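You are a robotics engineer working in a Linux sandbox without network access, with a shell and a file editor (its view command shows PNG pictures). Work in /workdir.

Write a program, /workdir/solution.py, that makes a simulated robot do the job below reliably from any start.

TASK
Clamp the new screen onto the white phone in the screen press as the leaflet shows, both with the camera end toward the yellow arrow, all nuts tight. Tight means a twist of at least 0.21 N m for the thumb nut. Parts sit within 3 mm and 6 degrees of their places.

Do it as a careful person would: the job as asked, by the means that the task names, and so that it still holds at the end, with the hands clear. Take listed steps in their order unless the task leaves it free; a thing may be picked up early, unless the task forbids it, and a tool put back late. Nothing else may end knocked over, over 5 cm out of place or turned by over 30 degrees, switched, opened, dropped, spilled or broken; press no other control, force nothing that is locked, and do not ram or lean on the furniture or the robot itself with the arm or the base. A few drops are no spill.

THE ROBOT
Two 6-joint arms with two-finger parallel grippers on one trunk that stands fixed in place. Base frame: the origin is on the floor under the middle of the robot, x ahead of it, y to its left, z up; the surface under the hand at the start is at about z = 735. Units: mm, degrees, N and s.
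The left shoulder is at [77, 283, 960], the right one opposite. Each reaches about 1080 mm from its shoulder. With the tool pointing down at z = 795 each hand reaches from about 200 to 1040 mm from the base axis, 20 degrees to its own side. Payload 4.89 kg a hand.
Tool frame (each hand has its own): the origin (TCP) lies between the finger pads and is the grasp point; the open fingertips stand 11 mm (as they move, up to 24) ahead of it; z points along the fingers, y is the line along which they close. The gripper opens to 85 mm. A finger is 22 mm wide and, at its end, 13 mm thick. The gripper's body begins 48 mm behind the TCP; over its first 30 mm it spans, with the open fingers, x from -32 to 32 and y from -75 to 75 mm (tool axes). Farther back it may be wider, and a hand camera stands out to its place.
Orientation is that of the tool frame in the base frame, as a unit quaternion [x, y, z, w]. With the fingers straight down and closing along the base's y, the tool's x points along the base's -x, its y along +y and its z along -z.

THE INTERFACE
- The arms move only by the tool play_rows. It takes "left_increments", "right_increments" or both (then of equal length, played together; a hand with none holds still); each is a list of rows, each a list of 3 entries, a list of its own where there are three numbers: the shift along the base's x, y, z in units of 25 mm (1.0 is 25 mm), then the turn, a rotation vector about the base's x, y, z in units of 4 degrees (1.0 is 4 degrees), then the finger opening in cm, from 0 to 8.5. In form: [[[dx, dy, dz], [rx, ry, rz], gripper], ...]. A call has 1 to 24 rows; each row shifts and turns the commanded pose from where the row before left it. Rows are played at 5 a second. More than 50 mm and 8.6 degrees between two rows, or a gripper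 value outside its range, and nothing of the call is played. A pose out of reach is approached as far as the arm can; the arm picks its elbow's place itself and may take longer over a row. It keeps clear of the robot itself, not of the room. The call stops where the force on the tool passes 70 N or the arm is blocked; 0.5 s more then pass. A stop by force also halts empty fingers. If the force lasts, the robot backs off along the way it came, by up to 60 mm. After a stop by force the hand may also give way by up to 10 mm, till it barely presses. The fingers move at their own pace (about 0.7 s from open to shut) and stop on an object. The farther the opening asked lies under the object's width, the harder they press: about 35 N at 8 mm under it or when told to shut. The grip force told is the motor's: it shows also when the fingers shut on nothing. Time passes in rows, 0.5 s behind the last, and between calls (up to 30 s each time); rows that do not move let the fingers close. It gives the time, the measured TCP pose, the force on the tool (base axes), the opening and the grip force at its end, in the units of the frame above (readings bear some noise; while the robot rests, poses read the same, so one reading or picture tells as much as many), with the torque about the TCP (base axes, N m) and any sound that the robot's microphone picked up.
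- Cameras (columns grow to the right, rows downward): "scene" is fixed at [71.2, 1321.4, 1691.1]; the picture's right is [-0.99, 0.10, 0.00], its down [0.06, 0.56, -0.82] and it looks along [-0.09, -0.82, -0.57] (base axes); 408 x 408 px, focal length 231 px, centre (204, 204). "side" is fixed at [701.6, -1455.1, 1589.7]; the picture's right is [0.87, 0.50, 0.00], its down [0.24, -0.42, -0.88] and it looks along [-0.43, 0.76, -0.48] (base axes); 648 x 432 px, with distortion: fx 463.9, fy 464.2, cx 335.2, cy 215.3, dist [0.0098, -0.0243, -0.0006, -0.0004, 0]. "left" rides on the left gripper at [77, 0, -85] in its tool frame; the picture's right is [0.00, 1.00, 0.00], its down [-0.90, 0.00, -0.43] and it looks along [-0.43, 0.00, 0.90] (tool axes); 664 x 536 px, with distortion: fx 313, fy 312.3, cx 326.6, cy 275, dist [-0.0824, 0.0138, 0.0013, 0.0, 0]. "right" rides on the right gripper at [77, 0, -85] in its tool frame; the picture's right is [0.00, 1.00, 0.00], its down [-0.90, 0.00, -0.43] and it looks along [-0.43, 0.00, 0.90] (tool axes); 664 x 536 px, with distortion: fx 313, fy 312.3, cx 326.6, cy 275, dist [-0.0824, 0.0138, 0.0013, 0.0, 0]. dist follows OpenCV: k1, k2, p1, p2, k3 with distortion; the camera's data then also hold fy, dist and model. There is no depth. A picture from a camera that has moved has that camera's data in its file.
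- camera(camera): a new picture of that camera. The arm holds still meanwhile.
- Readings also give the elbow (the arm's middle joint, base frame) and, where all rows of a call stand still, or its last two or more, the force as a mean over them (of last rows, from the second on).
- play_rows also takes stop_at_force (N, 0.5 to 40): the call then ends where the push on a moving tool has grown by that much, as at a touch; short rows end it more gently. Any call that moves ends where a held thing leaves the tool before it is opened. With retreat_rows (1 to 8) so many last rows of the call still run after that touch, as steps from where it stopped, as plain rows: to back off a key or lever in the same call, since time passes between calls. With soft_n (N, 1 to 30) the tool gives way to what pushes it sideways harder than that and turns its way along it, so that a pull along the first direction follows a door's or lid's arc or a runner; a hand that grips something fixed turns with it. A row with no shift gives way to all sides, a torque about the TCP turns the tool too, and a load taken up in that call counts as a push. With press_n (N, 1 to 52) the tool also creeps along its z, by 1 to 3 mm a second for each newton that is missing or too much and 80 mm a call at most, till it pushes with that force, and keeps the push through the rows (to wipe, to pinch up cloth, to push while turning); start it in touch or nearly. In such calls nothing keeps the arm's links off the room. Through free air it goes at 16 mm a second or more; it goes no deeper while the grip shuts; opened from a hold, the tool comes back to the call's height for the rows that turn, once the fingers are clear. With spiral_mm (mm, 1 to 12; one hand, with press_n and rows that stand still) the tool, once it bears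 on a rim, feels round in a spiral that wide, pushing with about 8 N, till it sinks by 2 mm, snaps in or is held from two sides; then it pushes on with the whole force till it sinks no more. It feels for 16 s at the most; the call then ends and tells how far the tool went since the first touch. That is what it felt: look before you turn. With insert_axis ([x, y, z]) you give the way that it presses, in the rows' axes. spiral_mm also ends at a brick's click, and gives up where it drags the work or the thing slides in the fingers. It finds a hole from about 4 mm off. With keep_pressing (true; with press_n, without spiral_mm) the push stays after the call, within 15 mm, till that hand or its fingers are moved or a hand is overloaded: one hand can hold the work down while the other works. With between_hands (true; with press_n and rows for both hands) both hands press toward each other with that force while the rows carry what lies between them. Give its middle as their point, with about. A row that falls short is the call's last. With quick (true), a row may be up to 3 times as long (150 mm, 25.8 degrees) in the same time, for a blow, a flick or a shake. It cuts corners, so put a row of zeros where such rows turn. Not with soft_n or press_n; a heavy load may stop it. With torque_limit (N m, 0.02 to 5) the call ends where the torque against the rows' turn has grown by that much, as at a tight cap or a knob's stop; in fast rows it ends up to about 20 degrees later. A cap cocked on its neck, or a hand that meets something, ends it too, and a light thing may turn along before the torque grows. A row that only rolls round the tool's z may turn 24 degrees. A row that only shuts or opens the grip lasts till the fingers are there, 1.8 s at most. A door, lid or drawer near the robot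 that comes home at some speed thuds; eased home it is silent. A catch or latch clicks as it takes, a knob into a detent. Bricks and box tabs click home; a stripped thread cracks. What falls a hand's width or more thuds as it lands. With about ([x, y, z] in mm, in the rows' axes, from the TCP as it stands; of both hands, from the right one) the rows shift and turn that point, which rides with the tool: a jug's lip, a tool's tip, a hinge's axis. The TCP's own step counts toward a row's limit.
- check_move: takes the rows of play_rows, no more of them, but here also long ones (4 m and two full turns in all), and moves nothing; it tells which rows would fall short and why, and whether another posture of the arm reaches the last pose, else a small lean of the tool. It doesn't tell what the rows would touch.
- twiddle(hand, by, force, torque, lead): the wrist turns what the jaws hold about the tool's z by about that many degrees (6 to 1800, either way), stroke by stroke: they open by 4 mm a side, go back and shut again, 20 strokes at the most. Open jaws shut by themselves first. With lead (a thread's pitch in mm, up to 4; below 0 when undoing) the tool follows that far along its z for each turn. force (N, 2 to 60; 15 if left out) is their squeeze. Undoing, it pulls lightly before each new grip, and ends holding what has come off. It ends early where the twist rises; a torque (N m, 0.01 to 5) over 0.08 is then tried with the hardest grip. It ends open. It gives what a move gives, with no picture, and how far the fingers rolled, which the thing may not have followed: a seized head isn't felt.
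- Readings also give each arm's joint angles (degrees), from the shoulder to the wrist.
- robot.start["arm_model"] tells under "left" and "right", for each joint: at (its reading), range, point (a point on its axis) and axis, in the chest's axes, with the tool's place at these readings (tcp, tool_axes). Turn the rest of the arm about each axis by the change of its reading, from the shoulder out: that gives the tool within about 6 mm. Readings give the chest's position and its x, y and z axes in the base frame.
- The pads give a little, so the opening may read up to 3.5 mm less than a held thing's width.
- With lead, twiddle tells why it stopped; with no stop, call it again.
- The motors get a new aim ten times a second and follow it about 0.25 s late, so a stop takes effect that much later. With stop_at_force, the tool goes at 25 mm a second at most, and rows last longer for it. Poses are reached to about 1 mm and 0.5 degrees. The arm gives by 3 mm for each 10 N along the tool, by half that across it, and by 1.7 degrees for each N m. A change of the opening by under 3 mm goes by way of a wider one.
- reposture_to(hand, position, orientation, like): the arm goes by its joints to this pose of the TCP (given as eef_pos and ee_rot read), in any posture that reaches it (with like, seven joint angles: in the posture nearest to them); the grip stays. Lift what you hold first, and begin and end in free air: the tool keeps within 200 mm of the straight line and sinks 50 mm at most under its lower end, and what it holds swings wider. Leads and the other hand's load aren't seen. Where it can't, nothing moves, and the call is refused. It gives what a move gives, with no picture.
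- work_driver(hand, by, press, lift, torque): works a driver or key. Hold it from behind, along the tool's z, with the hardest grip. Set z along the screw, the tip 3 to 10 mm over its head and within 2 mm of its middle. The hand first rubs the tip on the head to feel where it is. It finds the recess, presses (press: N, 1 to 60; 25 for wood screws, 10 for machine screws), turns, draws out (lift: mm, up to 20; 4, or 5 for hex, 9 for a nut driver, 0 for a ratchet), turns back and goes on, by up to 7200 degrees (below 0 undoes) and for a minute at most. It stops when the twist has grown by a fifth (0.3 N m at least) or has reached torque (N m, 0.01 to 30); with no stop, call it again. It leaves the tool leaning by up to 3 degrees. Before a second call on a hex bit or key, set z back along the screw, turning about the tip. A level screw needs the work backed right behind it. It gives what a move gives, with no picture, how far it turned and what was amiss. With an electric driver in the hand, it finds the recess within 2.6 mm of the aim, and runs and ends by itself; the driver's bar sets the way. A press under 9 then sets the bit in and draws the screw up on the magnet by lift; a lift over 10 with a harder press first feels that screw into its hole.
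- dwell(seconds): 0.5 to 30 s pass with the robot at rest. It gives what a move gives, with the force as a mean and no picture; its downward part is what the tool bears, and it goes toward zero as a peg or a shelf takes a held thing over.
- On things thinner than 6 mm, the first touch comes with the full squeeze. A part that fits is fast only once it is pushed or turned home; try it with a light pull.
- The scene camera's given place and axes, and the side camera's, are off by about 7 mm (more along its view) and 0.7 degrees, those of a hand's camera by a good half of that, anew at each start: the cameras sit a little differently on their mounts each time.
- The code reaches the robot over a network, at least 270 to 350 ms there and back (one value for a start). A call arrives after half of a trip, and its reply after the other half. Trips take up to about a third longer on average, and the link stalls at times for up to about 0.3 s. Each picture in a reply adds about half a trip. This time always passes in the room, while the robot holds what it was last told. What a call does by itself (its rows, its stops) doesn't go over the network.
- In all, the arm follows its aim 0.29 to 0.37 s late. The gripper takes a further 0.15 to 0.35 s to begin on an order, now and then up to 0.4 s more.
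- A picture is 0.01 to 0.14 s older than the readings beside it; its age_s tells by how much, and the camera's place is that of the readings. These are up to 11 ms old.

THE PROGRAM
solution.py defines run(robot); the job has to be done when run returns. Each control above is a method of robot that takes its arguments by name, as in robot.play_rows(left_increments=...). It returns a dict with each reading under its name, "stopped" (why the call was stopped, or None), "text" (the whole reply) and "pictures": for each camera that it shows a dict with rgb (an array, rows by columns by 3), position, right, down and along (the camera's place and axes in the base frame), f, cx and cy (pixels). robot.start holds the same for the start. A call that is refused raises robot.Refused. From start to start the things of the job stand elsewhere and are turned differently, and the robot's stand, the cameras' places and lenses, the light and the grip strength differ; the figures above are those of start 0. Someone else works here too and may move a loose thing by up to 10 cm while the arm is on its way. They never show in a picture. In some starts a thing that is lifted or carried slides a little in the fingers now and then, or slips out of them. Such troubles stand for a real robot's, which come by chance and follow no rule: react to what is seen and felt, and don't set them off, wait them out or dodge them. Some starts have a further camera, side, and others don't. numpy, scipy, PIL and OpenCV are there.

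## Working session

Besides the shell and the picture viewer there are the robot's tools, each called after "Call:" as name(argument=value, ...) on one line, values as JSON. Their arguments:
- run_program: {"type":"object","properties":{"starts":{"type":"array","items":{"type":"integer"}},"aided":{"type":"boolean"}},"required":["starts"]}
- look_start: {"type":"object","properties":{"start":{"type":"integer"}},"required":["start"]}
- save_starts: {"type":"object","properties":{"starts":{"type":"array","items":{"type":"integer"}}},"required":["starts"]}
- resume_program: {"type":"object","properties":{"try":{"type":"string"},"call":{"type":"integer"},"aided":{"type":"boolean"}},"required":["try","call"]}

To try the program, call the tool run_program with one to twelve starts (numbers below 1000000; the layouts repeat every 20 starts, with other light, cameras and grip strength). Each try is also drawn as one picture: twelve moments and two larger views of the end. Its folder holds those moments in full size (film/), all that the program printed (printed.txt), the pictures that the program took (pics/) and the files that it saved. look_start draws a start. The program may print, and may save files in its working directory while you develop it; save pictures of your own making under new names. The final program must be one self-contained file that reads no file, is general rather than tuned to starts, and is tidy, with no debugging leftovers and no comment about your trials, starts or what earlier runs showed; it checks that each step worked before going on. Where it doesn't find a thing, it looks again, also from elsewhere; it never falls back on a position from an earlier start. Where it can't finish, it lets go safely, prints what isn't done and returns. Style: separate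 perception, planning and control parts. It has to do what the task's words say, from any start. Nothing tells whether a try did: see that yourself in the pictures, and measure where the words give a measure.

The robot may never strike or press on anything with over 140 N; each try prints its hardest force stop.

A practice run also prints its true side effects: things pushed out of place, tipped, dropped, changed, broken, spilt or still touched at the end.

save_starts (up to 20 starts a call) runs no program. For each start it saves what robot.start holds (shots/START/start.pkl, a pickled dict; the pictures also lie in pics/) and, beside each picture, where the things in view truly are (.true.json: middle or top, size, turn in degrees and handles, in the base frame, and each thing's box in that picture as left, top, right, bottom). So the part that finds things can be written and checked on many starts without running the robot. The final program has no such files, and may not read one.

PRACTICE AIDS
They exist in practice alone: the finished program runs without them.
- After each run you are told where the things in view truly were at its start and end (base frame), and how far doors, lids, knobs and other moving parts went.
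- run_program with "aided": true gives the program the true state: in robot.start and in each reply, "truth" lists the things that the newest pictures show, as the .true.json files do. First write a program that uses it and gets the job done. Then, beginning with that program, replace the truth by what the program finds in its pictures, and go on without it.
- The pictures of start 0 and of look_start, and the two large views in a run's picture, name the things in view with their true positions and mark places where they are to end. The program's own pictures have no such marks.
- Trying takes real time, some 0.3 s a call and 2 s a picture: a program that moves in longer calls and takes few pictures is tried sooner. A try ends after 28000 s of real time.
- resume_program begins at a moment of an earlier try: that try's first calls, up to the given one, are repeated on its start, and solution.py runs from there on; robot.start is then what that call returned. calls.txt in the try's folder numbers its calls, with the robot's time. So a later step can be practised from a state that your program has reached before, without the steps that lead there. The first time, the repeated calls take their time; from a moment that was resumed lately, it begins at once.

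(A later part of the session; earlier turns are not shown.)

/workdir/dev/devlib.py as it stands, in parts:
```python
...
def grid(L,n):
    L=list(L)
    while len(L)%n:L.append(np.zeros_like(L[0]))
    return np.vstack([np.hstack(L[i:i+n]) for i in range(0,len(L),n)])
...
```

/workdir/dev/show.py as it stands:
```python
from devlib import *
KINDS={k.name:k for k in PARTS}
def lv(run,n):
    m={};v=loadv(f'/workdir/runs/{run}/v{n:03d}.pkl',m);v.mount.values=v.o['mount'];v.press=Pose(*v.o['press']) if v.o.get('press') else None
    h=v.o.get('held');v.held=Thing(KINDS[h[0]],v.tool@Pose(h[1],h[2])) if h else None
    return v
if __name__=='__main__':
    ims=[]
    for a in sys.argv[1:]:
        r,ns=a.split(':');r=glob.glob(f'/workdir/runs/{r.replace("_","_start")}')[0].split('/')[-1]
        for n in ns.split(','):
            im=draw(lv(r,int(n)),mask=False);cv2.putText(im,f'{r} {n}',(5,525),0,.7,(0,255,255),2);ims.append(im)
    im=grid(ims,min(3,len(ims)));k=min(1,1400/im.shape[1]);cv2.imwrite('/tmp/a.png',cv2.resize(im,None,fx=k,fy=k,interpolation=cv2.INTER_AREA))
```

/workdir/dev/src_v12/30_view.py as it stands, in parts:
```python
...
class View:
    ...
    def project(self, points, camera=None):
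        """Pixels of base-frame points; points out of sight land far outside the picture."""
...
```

```bash
cd /workdir/dev; cat > t27.py <<'EOF'
from show import *
ims=[]
for run,pts in (('013_start3',[(372,-137,750),(375,-185,749),(467,-215,746),(406,-126,744)]),('013_start5',[(461,-181,746)])):
    for p in pts:
        for n in (22,23,25,26,28):
            v=lv(run,n);u=v.project(np.array([p],float))[0]
            im=cv2.getRectSubPix(v.image[:,:,::-1].astype(np.uint8),(80,64),(float(np.clip(u[0],0,660)),float(np.clip(u[1],0,530))))
            ims.append(cv2.resize(im,None,fx=3,fy=3,interpolation=cv2.INTER_CUBIC))
cv2.imwrite('/tmp/a.png',grid(ims,5))
EOF
python t27.py
```

```text
(no output)
```

View /tmp/a.png

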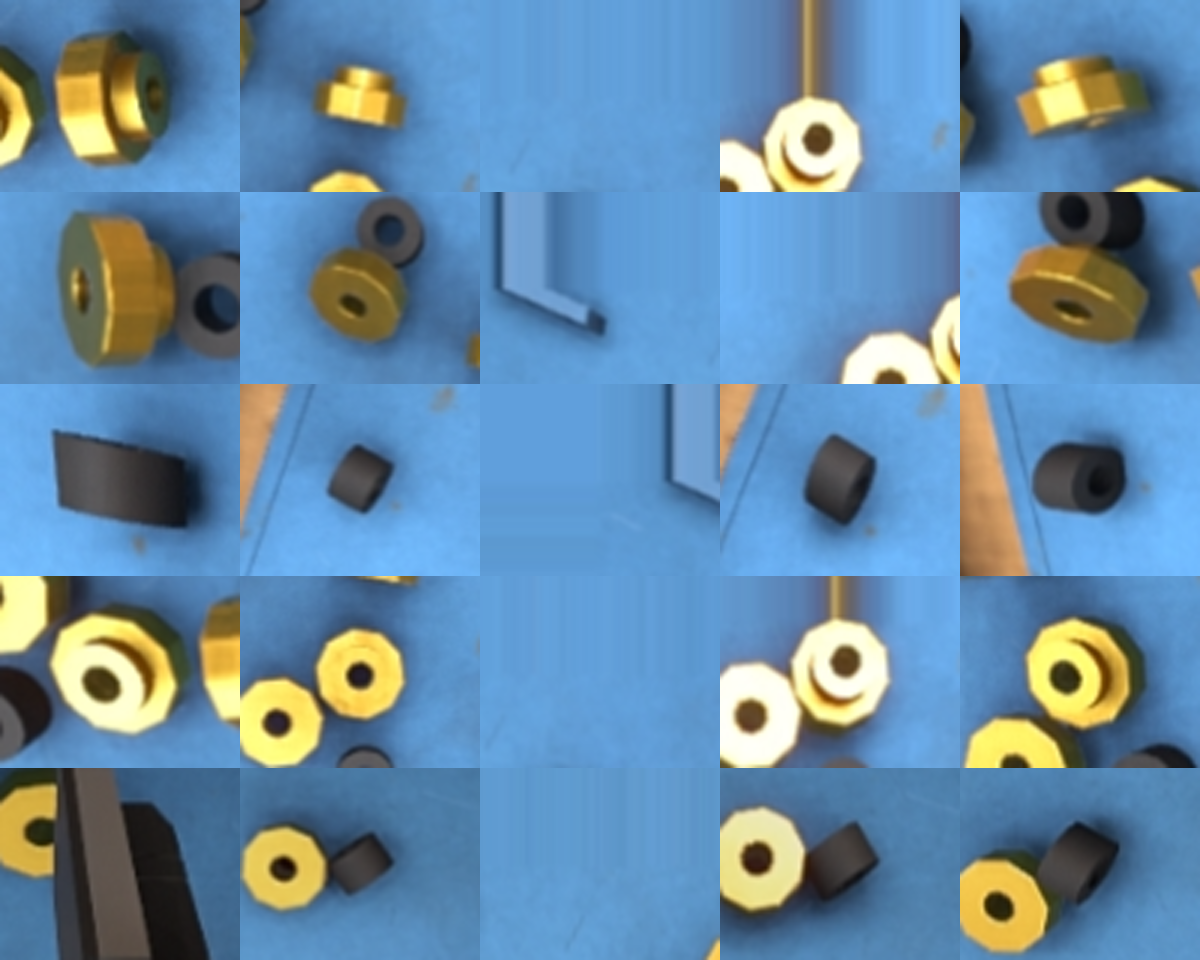

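```bash
cd /workdir/runs; grep -v "settle" 012_start110/log.txt | awk '/fit_part screen/{f=1} /fit_part buffer/{f=0} f' | cut -c1-280 | grep -v "aim pic\|seat pic"; cd ../dev; python show.py 012_110:25,33,45,53 012_101:26 012_100:30
```

```text
== fit_part screen #71 t=137.9
  survey left pic22 press (412.1,-7.9,750.9) y0.8 t0.0 mount [ 1.18  0.79  9.43  0.53 -0.1  -0.06] unexpl 1768
      yellow (606.0,-16.9,750.6) y13.7 t0.5 q0.97; thumb  (483.7,-190.8,750.9) y12.5 t1.7 q0.95; pressu (662.0,-244.1,749.3) y116.9 t4.4 q0.93; thumb  (397.7,-129.8,750.9) y7.6 t1.9 q0.93; buffer (423.7,117.3,748.9) y0.2 t0.4 q0.92; cross  (423.6,218.6,744.9) y4.6 t1.5 q0.92; buf
  hover pic23 yellow pad (606.0,-16.9,750.6) y13.7 t0.5 h14
    glance pic23 n=12
  grasp yellow pad (606.0,-16.8,750.6) y13.6 t0.5 q0.97 h14 held[ 0.    0.   14.96] tilt0 open70 depth4.5 cost6.3
  [down dz=[ 0.87 -0.07  0.5 ]] #102 t=197.4 (605.2,-17.1,765.1) y-166.3 t0.3 F[-0.3 -0.4 -0.4] w=70.4 g=0.1  
  [picked] #104 t=201.7 (606.3,-17.0,775.5) y-166.2 t0.4 F[ 0.1 -0.2 -0.2] w=57.9 g=30.3  
  [  touch4 left 4.0] #108 t=213.4 (507.1,106.7,756.6) y119.9 t0.0 F[0.3 0.5 0.8] w=57.9 g=30.3 stopped in row 8 (left hand): the force on the tool changed  
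  set aside (507.6,105.9,741.9) y-60.1 t0.0
    glance pic24 n=13
  hover pic25 screen (603.7,2.2,747.7) y-0.4 t0.6 h-0
    glance pic25 n=13
  grasp screen (604.6,0.1,747.7) y0.0 t0.7 q0.99 h0 held[ 0.    0.   15.96] tilt0 open70 depth3.5 cost0.0
  [down dz=[-0.83  0.11 -0.78]] #121 t=237.0 (605.4,0.2,764.4) y-179.8 t0.0 F[0.1 0.5 0.3] w=70.1 g=0.0  
!! SETBACK #122 pic25 q[0.98, 0.99, 0.87, 0.95] the fingers did not close on the screen
  [TAKE STOCK] #122 t=239.1 (605.5,-0.6,766.4) y-179.8 t0.1 F[-1.8 -0.3  5.6] w=48.7 g=1.8  
!! SETBACK #123 pic25 q[0.98, 0.99, 0.87, 0.95] the left arm was stopped: stopped in row 3 (left hand): the held thing left the tool; the commanded pose is now the measured one
  [TAKE STOCK] #123 t=240.5 (605.6,-0.3,770.8) y-179.8 t0.1 F[0.9 0.1 0.9] w=52.1 g=0.1 stopped in row 3 (left hand): the held thing left the tool; the commanded pose is now the measured one 
  survey left pic32 press (412.2,-7.8,750.9) y0.8 t0.0 mount [ 1.18  0.79  9.43  0.53 -0.1  -0.06] unexpl 0
      yellow (507.4,106.1,742.0) y-60.1 t0.1 q0.99; screen (604.9,4.0,745.7) y0.1 t0.4 q0.97; thumb  (397.8,-129.8,750.9) y7.7 t1.9 q0.96; thumb  (483.6,-190.7,750.9) y12.9 t1.7 q0.95; cross  (636.8,215.6,744.9) y138.0 t1.8 q0.93; cross  (423.7,218.5,744.9) y4.6 t1.5 q0.93; buffe
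  hover pic33 screen (604.9,4.0,745.7) y0.1 t0.4 h0
    glance pic33 n=13
  grasp screen (605.0,4.0,745.7) y0.2 t0.4 q1.00 h0 held[ 8.    0.   15.96] tilt0 open70 depth3.5 cost0.8
  [down dz=[-0.14 -0.77  0.48]] #153 t=300.2 (613.1,3.3,761.2) y180.0 t0.2 F[ 0.8 -0.4 -1.3] w=70.1 g=0.1  
  [picked] #155 t=304.2 (612.8,4.6,771.8) y180.0 t0.3 F[ 0.3  0.1 -0.5] w=58.0 g=30.6  
  [pushed [0.07 0.2  0.94]] #164 t=317.9 (420.4,-7.5,780.4) y-179.4 t0.1 F[-0.7 -1.7  6.1] w=58.0 g=30.4  
== fit_part yellow pad #167 t=322.4
  hover pic37 yellow pad (507.5,106.1,742.0) y-60.1 t0.1 h-60
    glance pic37 n=12
  grasp yellow pad (507.3,106.1,742.0) y-60.1 t0.1 q0.97 h-60 held[ 0.    0.   14.96] tilt0 open70 depth4.5 cost1.0
  [down dz=[-0.1  0.3  0.3]] #174 t=337.8 (507.6,106.2,756.7) y120.0 t0.3 F[1.1 0.2 0.2] w=70.2 g=0.1  
  [picked] #176 t=341.5 (507.5,106.4,766.6) y120.0 t0.3 F[1.3 0.  0.8] w=58.1 g=25.3  
  [pushed [ 0.12 -0.05 -0.33]] #188 t=359.5 (412.3,-8.3,783.7) y-179.1 t0.3 F[-1.2  1.2  5.3] w=58.1 g=25.3  
== fit_part pressure plate #191 t=363.9
  hover pic41 pressure plate (661.6,-244.2,749.3) y116.9 t4.4 h-63
    glance pic41 n=11
  grasp pressure plate (662.0,-244.1,749.3) y116.9 t4.4 q1.00 h-63 held[0.   0.   9.96] tilt4 open70 depth9.5 cost0.5
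  [down dz=[-0.54 -0.21 -0.11]] #200 t=382.0 (662.3,-245.4,759.3) y116.6 t4.4 F[0.2 0.2 0.2] w=70.1 g=0.0  
  [picked] #202 t=385.6 (662.4,-245.3,769.1) y117.0 t4.6 F[-0.5  1.4 -1.8] w=58.2 g=26.0  
  [pushed [ 0.52  0.04 -0.9 ]] #210 t=398.5 (412.7,-7.8,788.4) y-179.7 t0.4 F[-0.9  1.1  2.8] w=58.2 g=26.3  
== fit_part cross bar #213 t=403.0
  hover pic45 cross bar (423.7,218.5,744.9) y4.6 t1.5 h5
    glance pic45 n=10
  grasp cross bar (423.7,218.8,744.9) y4.7 t1.5 q0.97 h5 held[ 0.    0.   16.81] tilt0 open32 depth7.5 cost0.6
  [down dz=[-0.81 -0.49  0.21]] #220 t=418.5 (424.5,218.4,761.5) y-175.1 t0.2 F[0.8 0.2 0.9] w=31.5 g=0.1  
!! SETBACK #221 pic45 q[0.91, 0.96, 0.88, 0.97] the fingers did not close on the cross bar
  [TAKE STOCK] #221 t=420.4 (424.4,218.5,761.5) y-175.1 t0.5 F[0.  0.3 0.1] w=10.3 g=0.0  
  survey left pic52 press (412.0,-7.8,750.9) y0.8 t0.0 mount [ 1.18  0.79  9.43  0.53 -0.1  -0.06] unexpl 0
      thumb  (397.6,-129.7,750.9) y7.7 t1.9 q0.97; thumb  (483.5,-190.7,750.9) y13.3 t1.7 q0.95; cross  (404.9,155.3,744.9) y149.8 t3.0 q0.92; buffer (325.3,-109.3,748.9) y0.2 t1.5 q0.91; buffer (423.6,117.5,748.9) y0.2 t0.4 q0.91; cross  (636.7,215.6,744.9) y138.2 t1.8 q0.90; bu
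  hover pic53 cross bar (636.7,215.6,744.9) y138.2 t1.8 h-42
    glance pic53 n=10
  grasp cross bar (637.1,216.1,744.9) y138.0 t1.8 q0.99 h-42 held[ 0.    0.   16.81] tilt0 open32 depth7.5 cost0.6
  [down dz=[-0.76 -0.38 -0.47]] #250 t=477.4 (637.4,215.3,762.2) y137.9 t0.0 F[ 0.4 -0.8  0. ] w=31.6 g=0.1  
  [picked] #252 t=481.1 (636.1,216.0,771.7) y138.1 t0.0 F[-1.  -0.1  0.6] w=20.1 g=26.1  
  [pushed [ 0.68  0.15 -0.66]] #262 t=498.8 (448.8,-7.6,804.3) y90.6 t0.2 F[-1.4  1.3  4.1] w=20.1 g=26.2  
== fit_part cross bar #265 t=503.1
  hover pic56 cross bar (404.9,155.3,744.9) y149.8 t3.0 h-30
    glance pic56 n=9
  grasp cross bar (405.1,154.9,744.9) y149.8 t3.0 q0.98 h-30 held[ 0.    0.   17.81] tilt3 open32 depth6.5 cost1.9
  [down dz=[-0.21 -0.67 -0.44]] #274 t=520.5 (404.4,153.4,763.1) y149.7 t3.0 F[-0.4 -0.9 -0.3] w=31.9 g=0.0  
  [picked] #276 t=524.1 (405.5,153.4,773.4) y149.7 t3.0 F[-0.2  0.  -0.2] w=20.0 g=24.8  
  [pushed [ 0.51  0.03 -0.4 ]] #281 t=535.1 (376.7,-8.3,805.3) y91.1 t0.0 F[-0.8  1.1  3. ] w=20.0 g=24.5  
```

View /tmp/a.png

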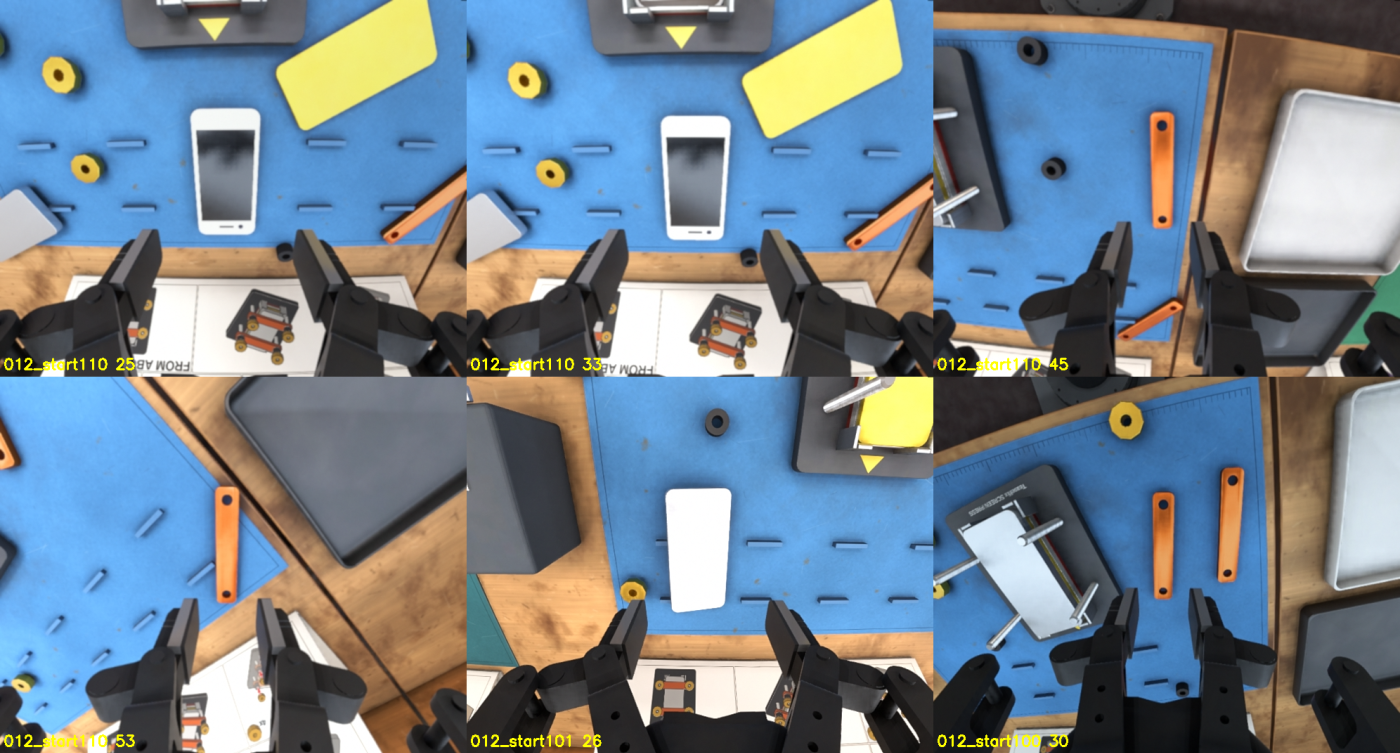

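```bash
cd /workdir/dev; wc -l src/*.py; cat src/10_geometry.py src/20_things.py
```

```text
  114 src/10_geometry.py
  194 src/20_things.py
  157 src/30_view.py
  226 src/40_find.py
  196 src/45_bench.py
  236 src/50_plan.py
  198 src/60_control.py
  420 src/70_job.py
 1741 total
import functools
import itertools

import cv2
import numpy as np
from scipy.spatial.transform import Rotation

# =============================================================================
# Geometry (millimetres and degrees throughout)
# =============================================================================

UP = np.array([0.0, 0.0, 1.0])
POINTING_DOWN = np.diag([-1.0, 1.0, -1.0])
HALF_TURN = (0, 0, 0, 0, 0, 180)


def turn(rotation_vector):
    return Rotation.from_rotvec(rotation_vector, degrees=True).as_matrix()


def turn_vector(matrix):
    return Rotation.from_matrix(matrix).as_rotvec(degrees=True)


def wrap(angle, period=360.0):
    return (angle + period / 2) % period - period / 2


def downward(yaw, pitch=0.0):
    """Tool axes with the fingers down and the camera looking toward the heading `yaw`."""
    return turn([0, 0, yaw]) @ turn([0, pitch, 0]) @ POINTING_DOWN


class Pose:
    """A rigid placement: axes R and origin p."""

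    def __init__(self, R=None, p=(0, 0, 0)):
        self.R = np.eye(3) if R is None else np.array(R, float)
        self.p = np.array(p, float)

    @classmethod
    def level(cls, x, y, z, yaw=0.0):
        return cls(turn([0, 0, yaw]), (x, y, z))

    def __matmul__(self, other):
        return Pose(self.R @ other.R, self.apply(other.p))

    def apply(self, points):
        return np.asarray(points, float) @ self.R.T + self.p

    def inverse(self):
        return Pose(self.R.T, -self.R.T @ self.p)

    def shifted(self, shift):
        return Pose(self.R, self.p + shift)

    def at_height(self, z):
        return Pose(self.R, (self.p[0], self.p[1], z))

    def raised(self, height):
        return self.shifted(height * UP)

    def advanced(self, distance):
        """Shifted along its own z."""
        return self.shifted(distance * self.R[:, 2])

    def levelled(self):
        return Pose.level(*self.p, self.yaw)

    def nudged(self, step):
        """Shifted along and turned about its own axes."""
        return self @ Pose(turn(step[3:]), step[:3])

    def gap_to(self, other):
        """Distance and angle to another pose."""
        return np.linalg.norm(other.p - self.p), np.linalg.norm(turn_vector(self.R.T @ other.R))

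    @property
    def yaw(self):
        return np.degrees(np.arctan2(self.R[1, 0], self.R[0, 0]))

    @property
    def heading(self):
        """Of a tool that points down: where its camera looks."""
        return wrap(self.yaw + 180)

    @property
    def tilt(self):
        return np.degrees(np.arccos(min(1.0, abs(self.R[2, 2]))))


def rounded_box(length, width, radius, centre=(0.0, 0.0)):
    """Anticlockwise outline of a rectangle with round corners."""
    corners = []
    for k, (sx, sy) in enumerate([(1, 1), (-1, 1), (-1, -1), (1, -1)]):
        angles = np.radians(90 * k + np.linspace(0, 90, 5 if radius else 1))
        middle = [sx * (length / 2 - radius), sy * (width / 2 - radius)]
        corners.append(middle + radius * np.c_[np.cos(angles), np.sin(angles)])
    return np.vstack(corners) + centre


def circle(radius, centre=(0.0, 0.0), sides=24):
    angles = (np.arange(sides) + 0.5) * 2 * np.pi / sides
    return radius / np.cos(np.pi / sides) * np.c_[np.cos(angles), np.sin(angles)] + centre


def lifted(outline, z):
    return np.c_[outline, np.full(len(outline), float(z))]


def lookup(cells, layer):
    """A raster's values at (column, row) places; beyond the raster those of its border."""
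    columns = np.clip(np.rint(cells[..., 0]).astype(int), 0, layer.shape[1] - 1)
    return layer[np.clip(np.rint(cells[..., 1]).astype(int), 0, layer.shape[0] - 1), columns]


# =============================================================================
# What the things and the gripper look like
#
# A thing's frame has its origin in the middle of its top face, z up and x along
# its length: toward the camera end of phone and screen, toward the press's arrow.
# =============================================================================

ALWAYS, WALL_HIDDEN, WALL_SEEN = 0, -1, 1
BRIGHTER, EITHER, DARKER = 1, 0, -1
HOLE = "hole"


def edge_points(outline, z=0.0, inside=EITHER, when=ALWAYS, spacing=3.0, closed=True):
    """Rows of (point, outward normal, brightness inside, when it shows) along an outline."""
    outline = np.asarray(outline, float)
    ends = np.roll(outline, -1, axis=0) if closed else outline[1:]
    rows = []
    for a, b in zip(outline, ends):
        length = np.linalg.norm(b - a)
        along = (b - a) / length
        count = max(1, int(length / spacing))
        for share in (np.arange(count) + 0.5) / count:
            rows.append([*(a + share * (b - a)), z, along[1], -along[0], 0.0, inside, when])
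    return np.array(rows)


def patch(x0, x1, y0, y1):
    return rounded_box(x1 - x0, y1 - y0, 0, ((x0 + x1) / 2, (y0 + y1) / 2))


def within(outline, points):
    """How deep each point lies inside a convex anticlockwise outline; below 0 is outside."""
    sides = np.roll(outline, -1, axis=0) - outline
    inward = sides[:, ::-1] * [-1, 1] / np.linalg.norm(sides, axis=1, keepdims=True)
    return ((points[..., None, :2] - outline) * inward).sum(-1).min(-1)


def colour_patches(paint):
    """Sample points, colour and weight for each painted area; a weight below 0 marks
    where the rim's colour must not show: in the holes and in a ring around the thing."""
    outline, rim = paint[0]
    half = outline.max(0) + 8
    step = np.sqrt(half.prod()) / 24
    points = np.array(list(itertools.product(*[np.arange(-h, h, step) for h in half])))
    depths = [within(area, points) for area, _ in paint]
    areas = [np.all([depths[k] > 1.5] + [depth < -1.5 for depth in depths[k + 1:]], axis=0) for k in range(len(paint))]
    holes = [area for area, (_, colour) in zip(areas, paint) if colour == HOLE]
    patches = [(area, colour, 1.0) for area, (_, colour) in zip(areas, paint) if colour not in (None, HOLE)]
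    patches += [(np.any(holes, axis=0), rim, -1.0)] if holes else []
    patches += [((depths[0] < -3.5) & (depths[0] > -7), rim, -0.4 if holes else -1.0)]
    shuffle = np.random.default_rng(0).permutation
    return [(shuffle(points[area])[:60], colour, weight) for area, colour, weight in patches]


class Shape:
    """An upright prism under its top face."""

    def __init__(self, outline, height):
        self.outline, self.height = outline, height
        self.length, self.width = np.ptp(outline, axis=0)

    def body(self, pose, margin=0.0):
        """Corner points of its volume, those of the top face first."""
        outline = self.outline * (1 + 2 * margin / np.array([self.length, self.width]))
        return pose.apply(np.vstack([lifted(outline, 0), lifted(outline, -self.height)]))


class Kind(Shape):
    """Shape and looks of one kind of thing; `paint` lists (outline, colour) from the bottom up."""

    def __init__(self, name, height, paint, edges, symmetry, count=1):
        super().__init__(paint[0][0], height)
        self.name, self.count = name, count
        self.patches = colour_patches(paint)
        self.edges = np.vstack(edges)
        self.symmetry = symmetry        # the turn after which it looks the same
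        self.is_round = symmetry < 90


STUD, STUDS = Shape(circle(4, sides=8), 61.0), [(36, 46), (-36, -46), (36, -46), (-36, 46)]
GUIDE, GUIDES = Shape(rounded_box(14, 15, 0), 23.0), [(x, y) for x in (59.6, -59.6) for y in (26.1, -26.1)]
RIB, RIBS = Shape(rounded_box(4, 34, 0), 7.0), [(x, y) for x in (69.5, 136.5) for y in (-180, -90, 0, 90, 180)]
THREAD_PITCH, THREAD_ENTRY = 1.25, 5.75      # a nut meets the thread that far above its seat
SCREEN_MARKS = np.array([(52, 14.3), (52, 14.3), (52, -4), (52, 0), (52, 4)])

_slab = rounded_box(124, 58, 8)
_board, _battery = patch(38.7, 55.2, -23, 23), patch(-38, 29.4, -5, 20.3)
_glass = patch(-44.7, 44.7, -24.8, 24.8)
_bar = rounded_box(113.4, 19.8, 4)
_bar_holes = [circle(4.5, (x, 0), 32) for x in (46, -46)]
_nut, _ring, _bore = circle(13.15, sides=10) @ turn([0, 0, 18])[:2, :2].T, circle(9.5), circle(4.5, sides=20)
_base, _mat = rounded_box(169.4, 129.4, 8), rounded_box(374, 494, 0)
_arrow = np.array([[68.85, -11.35], [83.3, 0], [68.85, 11.35]])
_guides = [np.array([[66.6, 19], [66.6, 33.6], [52.5, 33.6]])[::sx * sy] * (sx, sy)
           for sx in (1, -1) for sy in (1, -1)]

BED = Kind("red bed", 5, [(_slab, "red")], [edge_points(_slab)], 180)
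PHONE = Kind("phone", 6, [(_slab, "pale"), (_board, "green"), (_battery, "grey")],
             [edge_points(_slab, 0, BRIGHTER), edge_points(_battery, 0, DARKER),
              edge_points(_board, 0, DARKER)], 360)
SCREEN = Kind("screen", 2, [(_slab, "pale"), (_glass, "glass")],
              [edge_points(_slab), edge_points(_glass, 0, DARKER)], 360)
PAD = Kind("yellow pad", 5, [(_slab, "yellow")], [edge_points(_slab)], 180)
PLATE = Kind("pressure plate", 10, [(_slab, "pale"), (_glass, "pale"), (_battery, "pale")],
             [edge_points(_slab, 0, BRIGHTER)], 180)
BAR = Kind("cross bar", 8, [(_bar, "orange")] + [(hole, HOLE) for hole in _bar_holes],
           [edge_points(_bar)] + [edge_points(hole) for hole in _bar_holes], 180, 2)
BUFFER = Kind("buffer", 12, [(_ring, "rubber"), (_bore, HOLE)],
              [edge_points(_ring, 0, EITHER, WALL_HIDDEN), edge_points(_ring, 0, BRIGHTER, WALL_SEEN),
               edge_points(_ring, -12, EITHER, WALL_SEEN), edge_points(_bore, 0, DARKER)], 15, 4)
NUT = Kind("thumb nut", 14, [(_nut, "brass"), (_bore, HOLE)],
           [edge_points(_nut, spacing=2), edge_points(_bore, 0, DARKER)], 36, 4)
PRESS = Kind("press", 14, [(_base, "grey"), (rounded_box(136, 72, 8), None), (_arrow, "yellow")],
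             [edge_points(_base, 0, EITHER, WALL_HIDDEN, 4), edge_points(_arrow, 0, BRIGHTER)]
             + [edge_points(guide, GUIDE.height, BRIGHTER, closed=False) for guide in _guides]
             + [edge_points(circle(3.07, stud, 14), STUD.height, BRIGHTER, WALL_HIDDEN) for stud in STUDS], 360)
MAT = Kind("mat", 2, [(_mat, None)],
           [edge_points(_mat, spacing=12)]
           + [edge_points(RIB.outline + rib, RIB.height, BRIGHTER) for rib in RIBS], 360)
LAYERS = [BED, PHONE, SCREEN, PAD, PLATE]
PARTS = LAYERS + [BAR, BUFFER, NUT]


class Thing:
    """One thing of a kind at a pose; `quality` tells how well the pictures bear that out."""

    def __init__(self, kind, pose, quality=1.0):
        self.kind, self.pose, self.quality = kind, pose, quality

    def body(self, margin=0.0):
        return self.kind.body(self.pose, margin)

    def footprint(self, margin=0.0):
        return self.body(margin)[:len(self.kind.outline), :2]

    def top_at(self, points):
        """The height of its top face's plane over the given places."""
        normal = self.pose.R[:, 2]
        return self.pose.p[2] - (points[..., :2] - self.pose.p[:2]) @ normal[:2] / normal[2]

    def overlap(self, other, margin=0.0):
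        """Area and middle of the part of the table that both of them stand over."""
        area, corners = cv2.intersectConvexConvex(self.footprint(margin).astype(np.float32),
                                                  other.footprint().astype(np.float32))
        return area, corners.reshape(-1, 2).mean(0) if area > 0 else None


FULL_OPENING = 85.0
CAMERA_PLACE = np.array([77.0, 0.0, -85.0])     # in the tool frame
CLEAR_SIGHT = np.array([-0.25, 0.0, 0.968])     # toward the middle of what the fingers leave of the picture


def tip_reach(opening):
    """How far the fingertips stand ahead of the TCP; they swing on an arc."""
    return 24.5 - 0.96 * (57 - np.sqrt(57 ** 2 - (opening / 2 - 5.1) ** 2))


def hand_sections(opening):
    """The hand as convex blocks in the tool frame, each a list of (half x, y from, y to, z)."""
    y, tip = opening / 2, tip_reach(opening)
    finger = [[(11, y, y + 7, tip), (11, y, y + 7, tip - 39)],
              [(8, y + 6, y + 13, tip - 3), (13, y + 5, y + 18, tip - 39)],
              [(13, y + 2, y + 18, tip - 39), (10, y + 2, y + 38, tip - 53), (20, 4, 30, -60)],
              [(13, y + 22, max(y + 41, 70), tip - 54), (15, 35, 78, -75)]]
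    blocks = [[(x, side * a, side * b, z) for x, a, b, z in block] for block in finger for side in (1, -1)]
    return blocks + [[(13, -38, 38, -48), (32, -40, 40, -62), (38, -45, 45, -80)]]


def hand_blocks(opening):
    """Corner points of each block of the hand."""
    return [np.array([(sx * x, y, z) for x, a, b, z in block for sx in (1, -1) for y in (a, b)], float)
            for block in hand_sections(opening)]


def hand_points(opening):
    """Points that fill the hand and its camera, to test them against the surroundings."""
    def span(a, b, step):
        return np.linspace(a, b, int(abs(b - a) / step) + 2)

    points = list(itertools.product(span(55, 105, 12), span(-25, 25, 12), [-75]))
    for block in hand_sections(opening):
        for lower, upper in zip(np.array(block), np.array(block[1:])):
            for share in np.linspace(0, 1, 4):
                x, a, b, z = lower + share * (upper - lower)
                points += itertools.product(span(-x, x, 7), span(a, b, 7), [z])
    return np.array(points)


@functools.lru_cache(maxsize=None)
def swept_by_hand(width, opening):
    """The points of the hand both open and closed on a width, with the fingertips at z = 0."""
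    return np.vstack([hand_points(w) - tip_reach(w) * UP for w in (opening, width + 2)])
```

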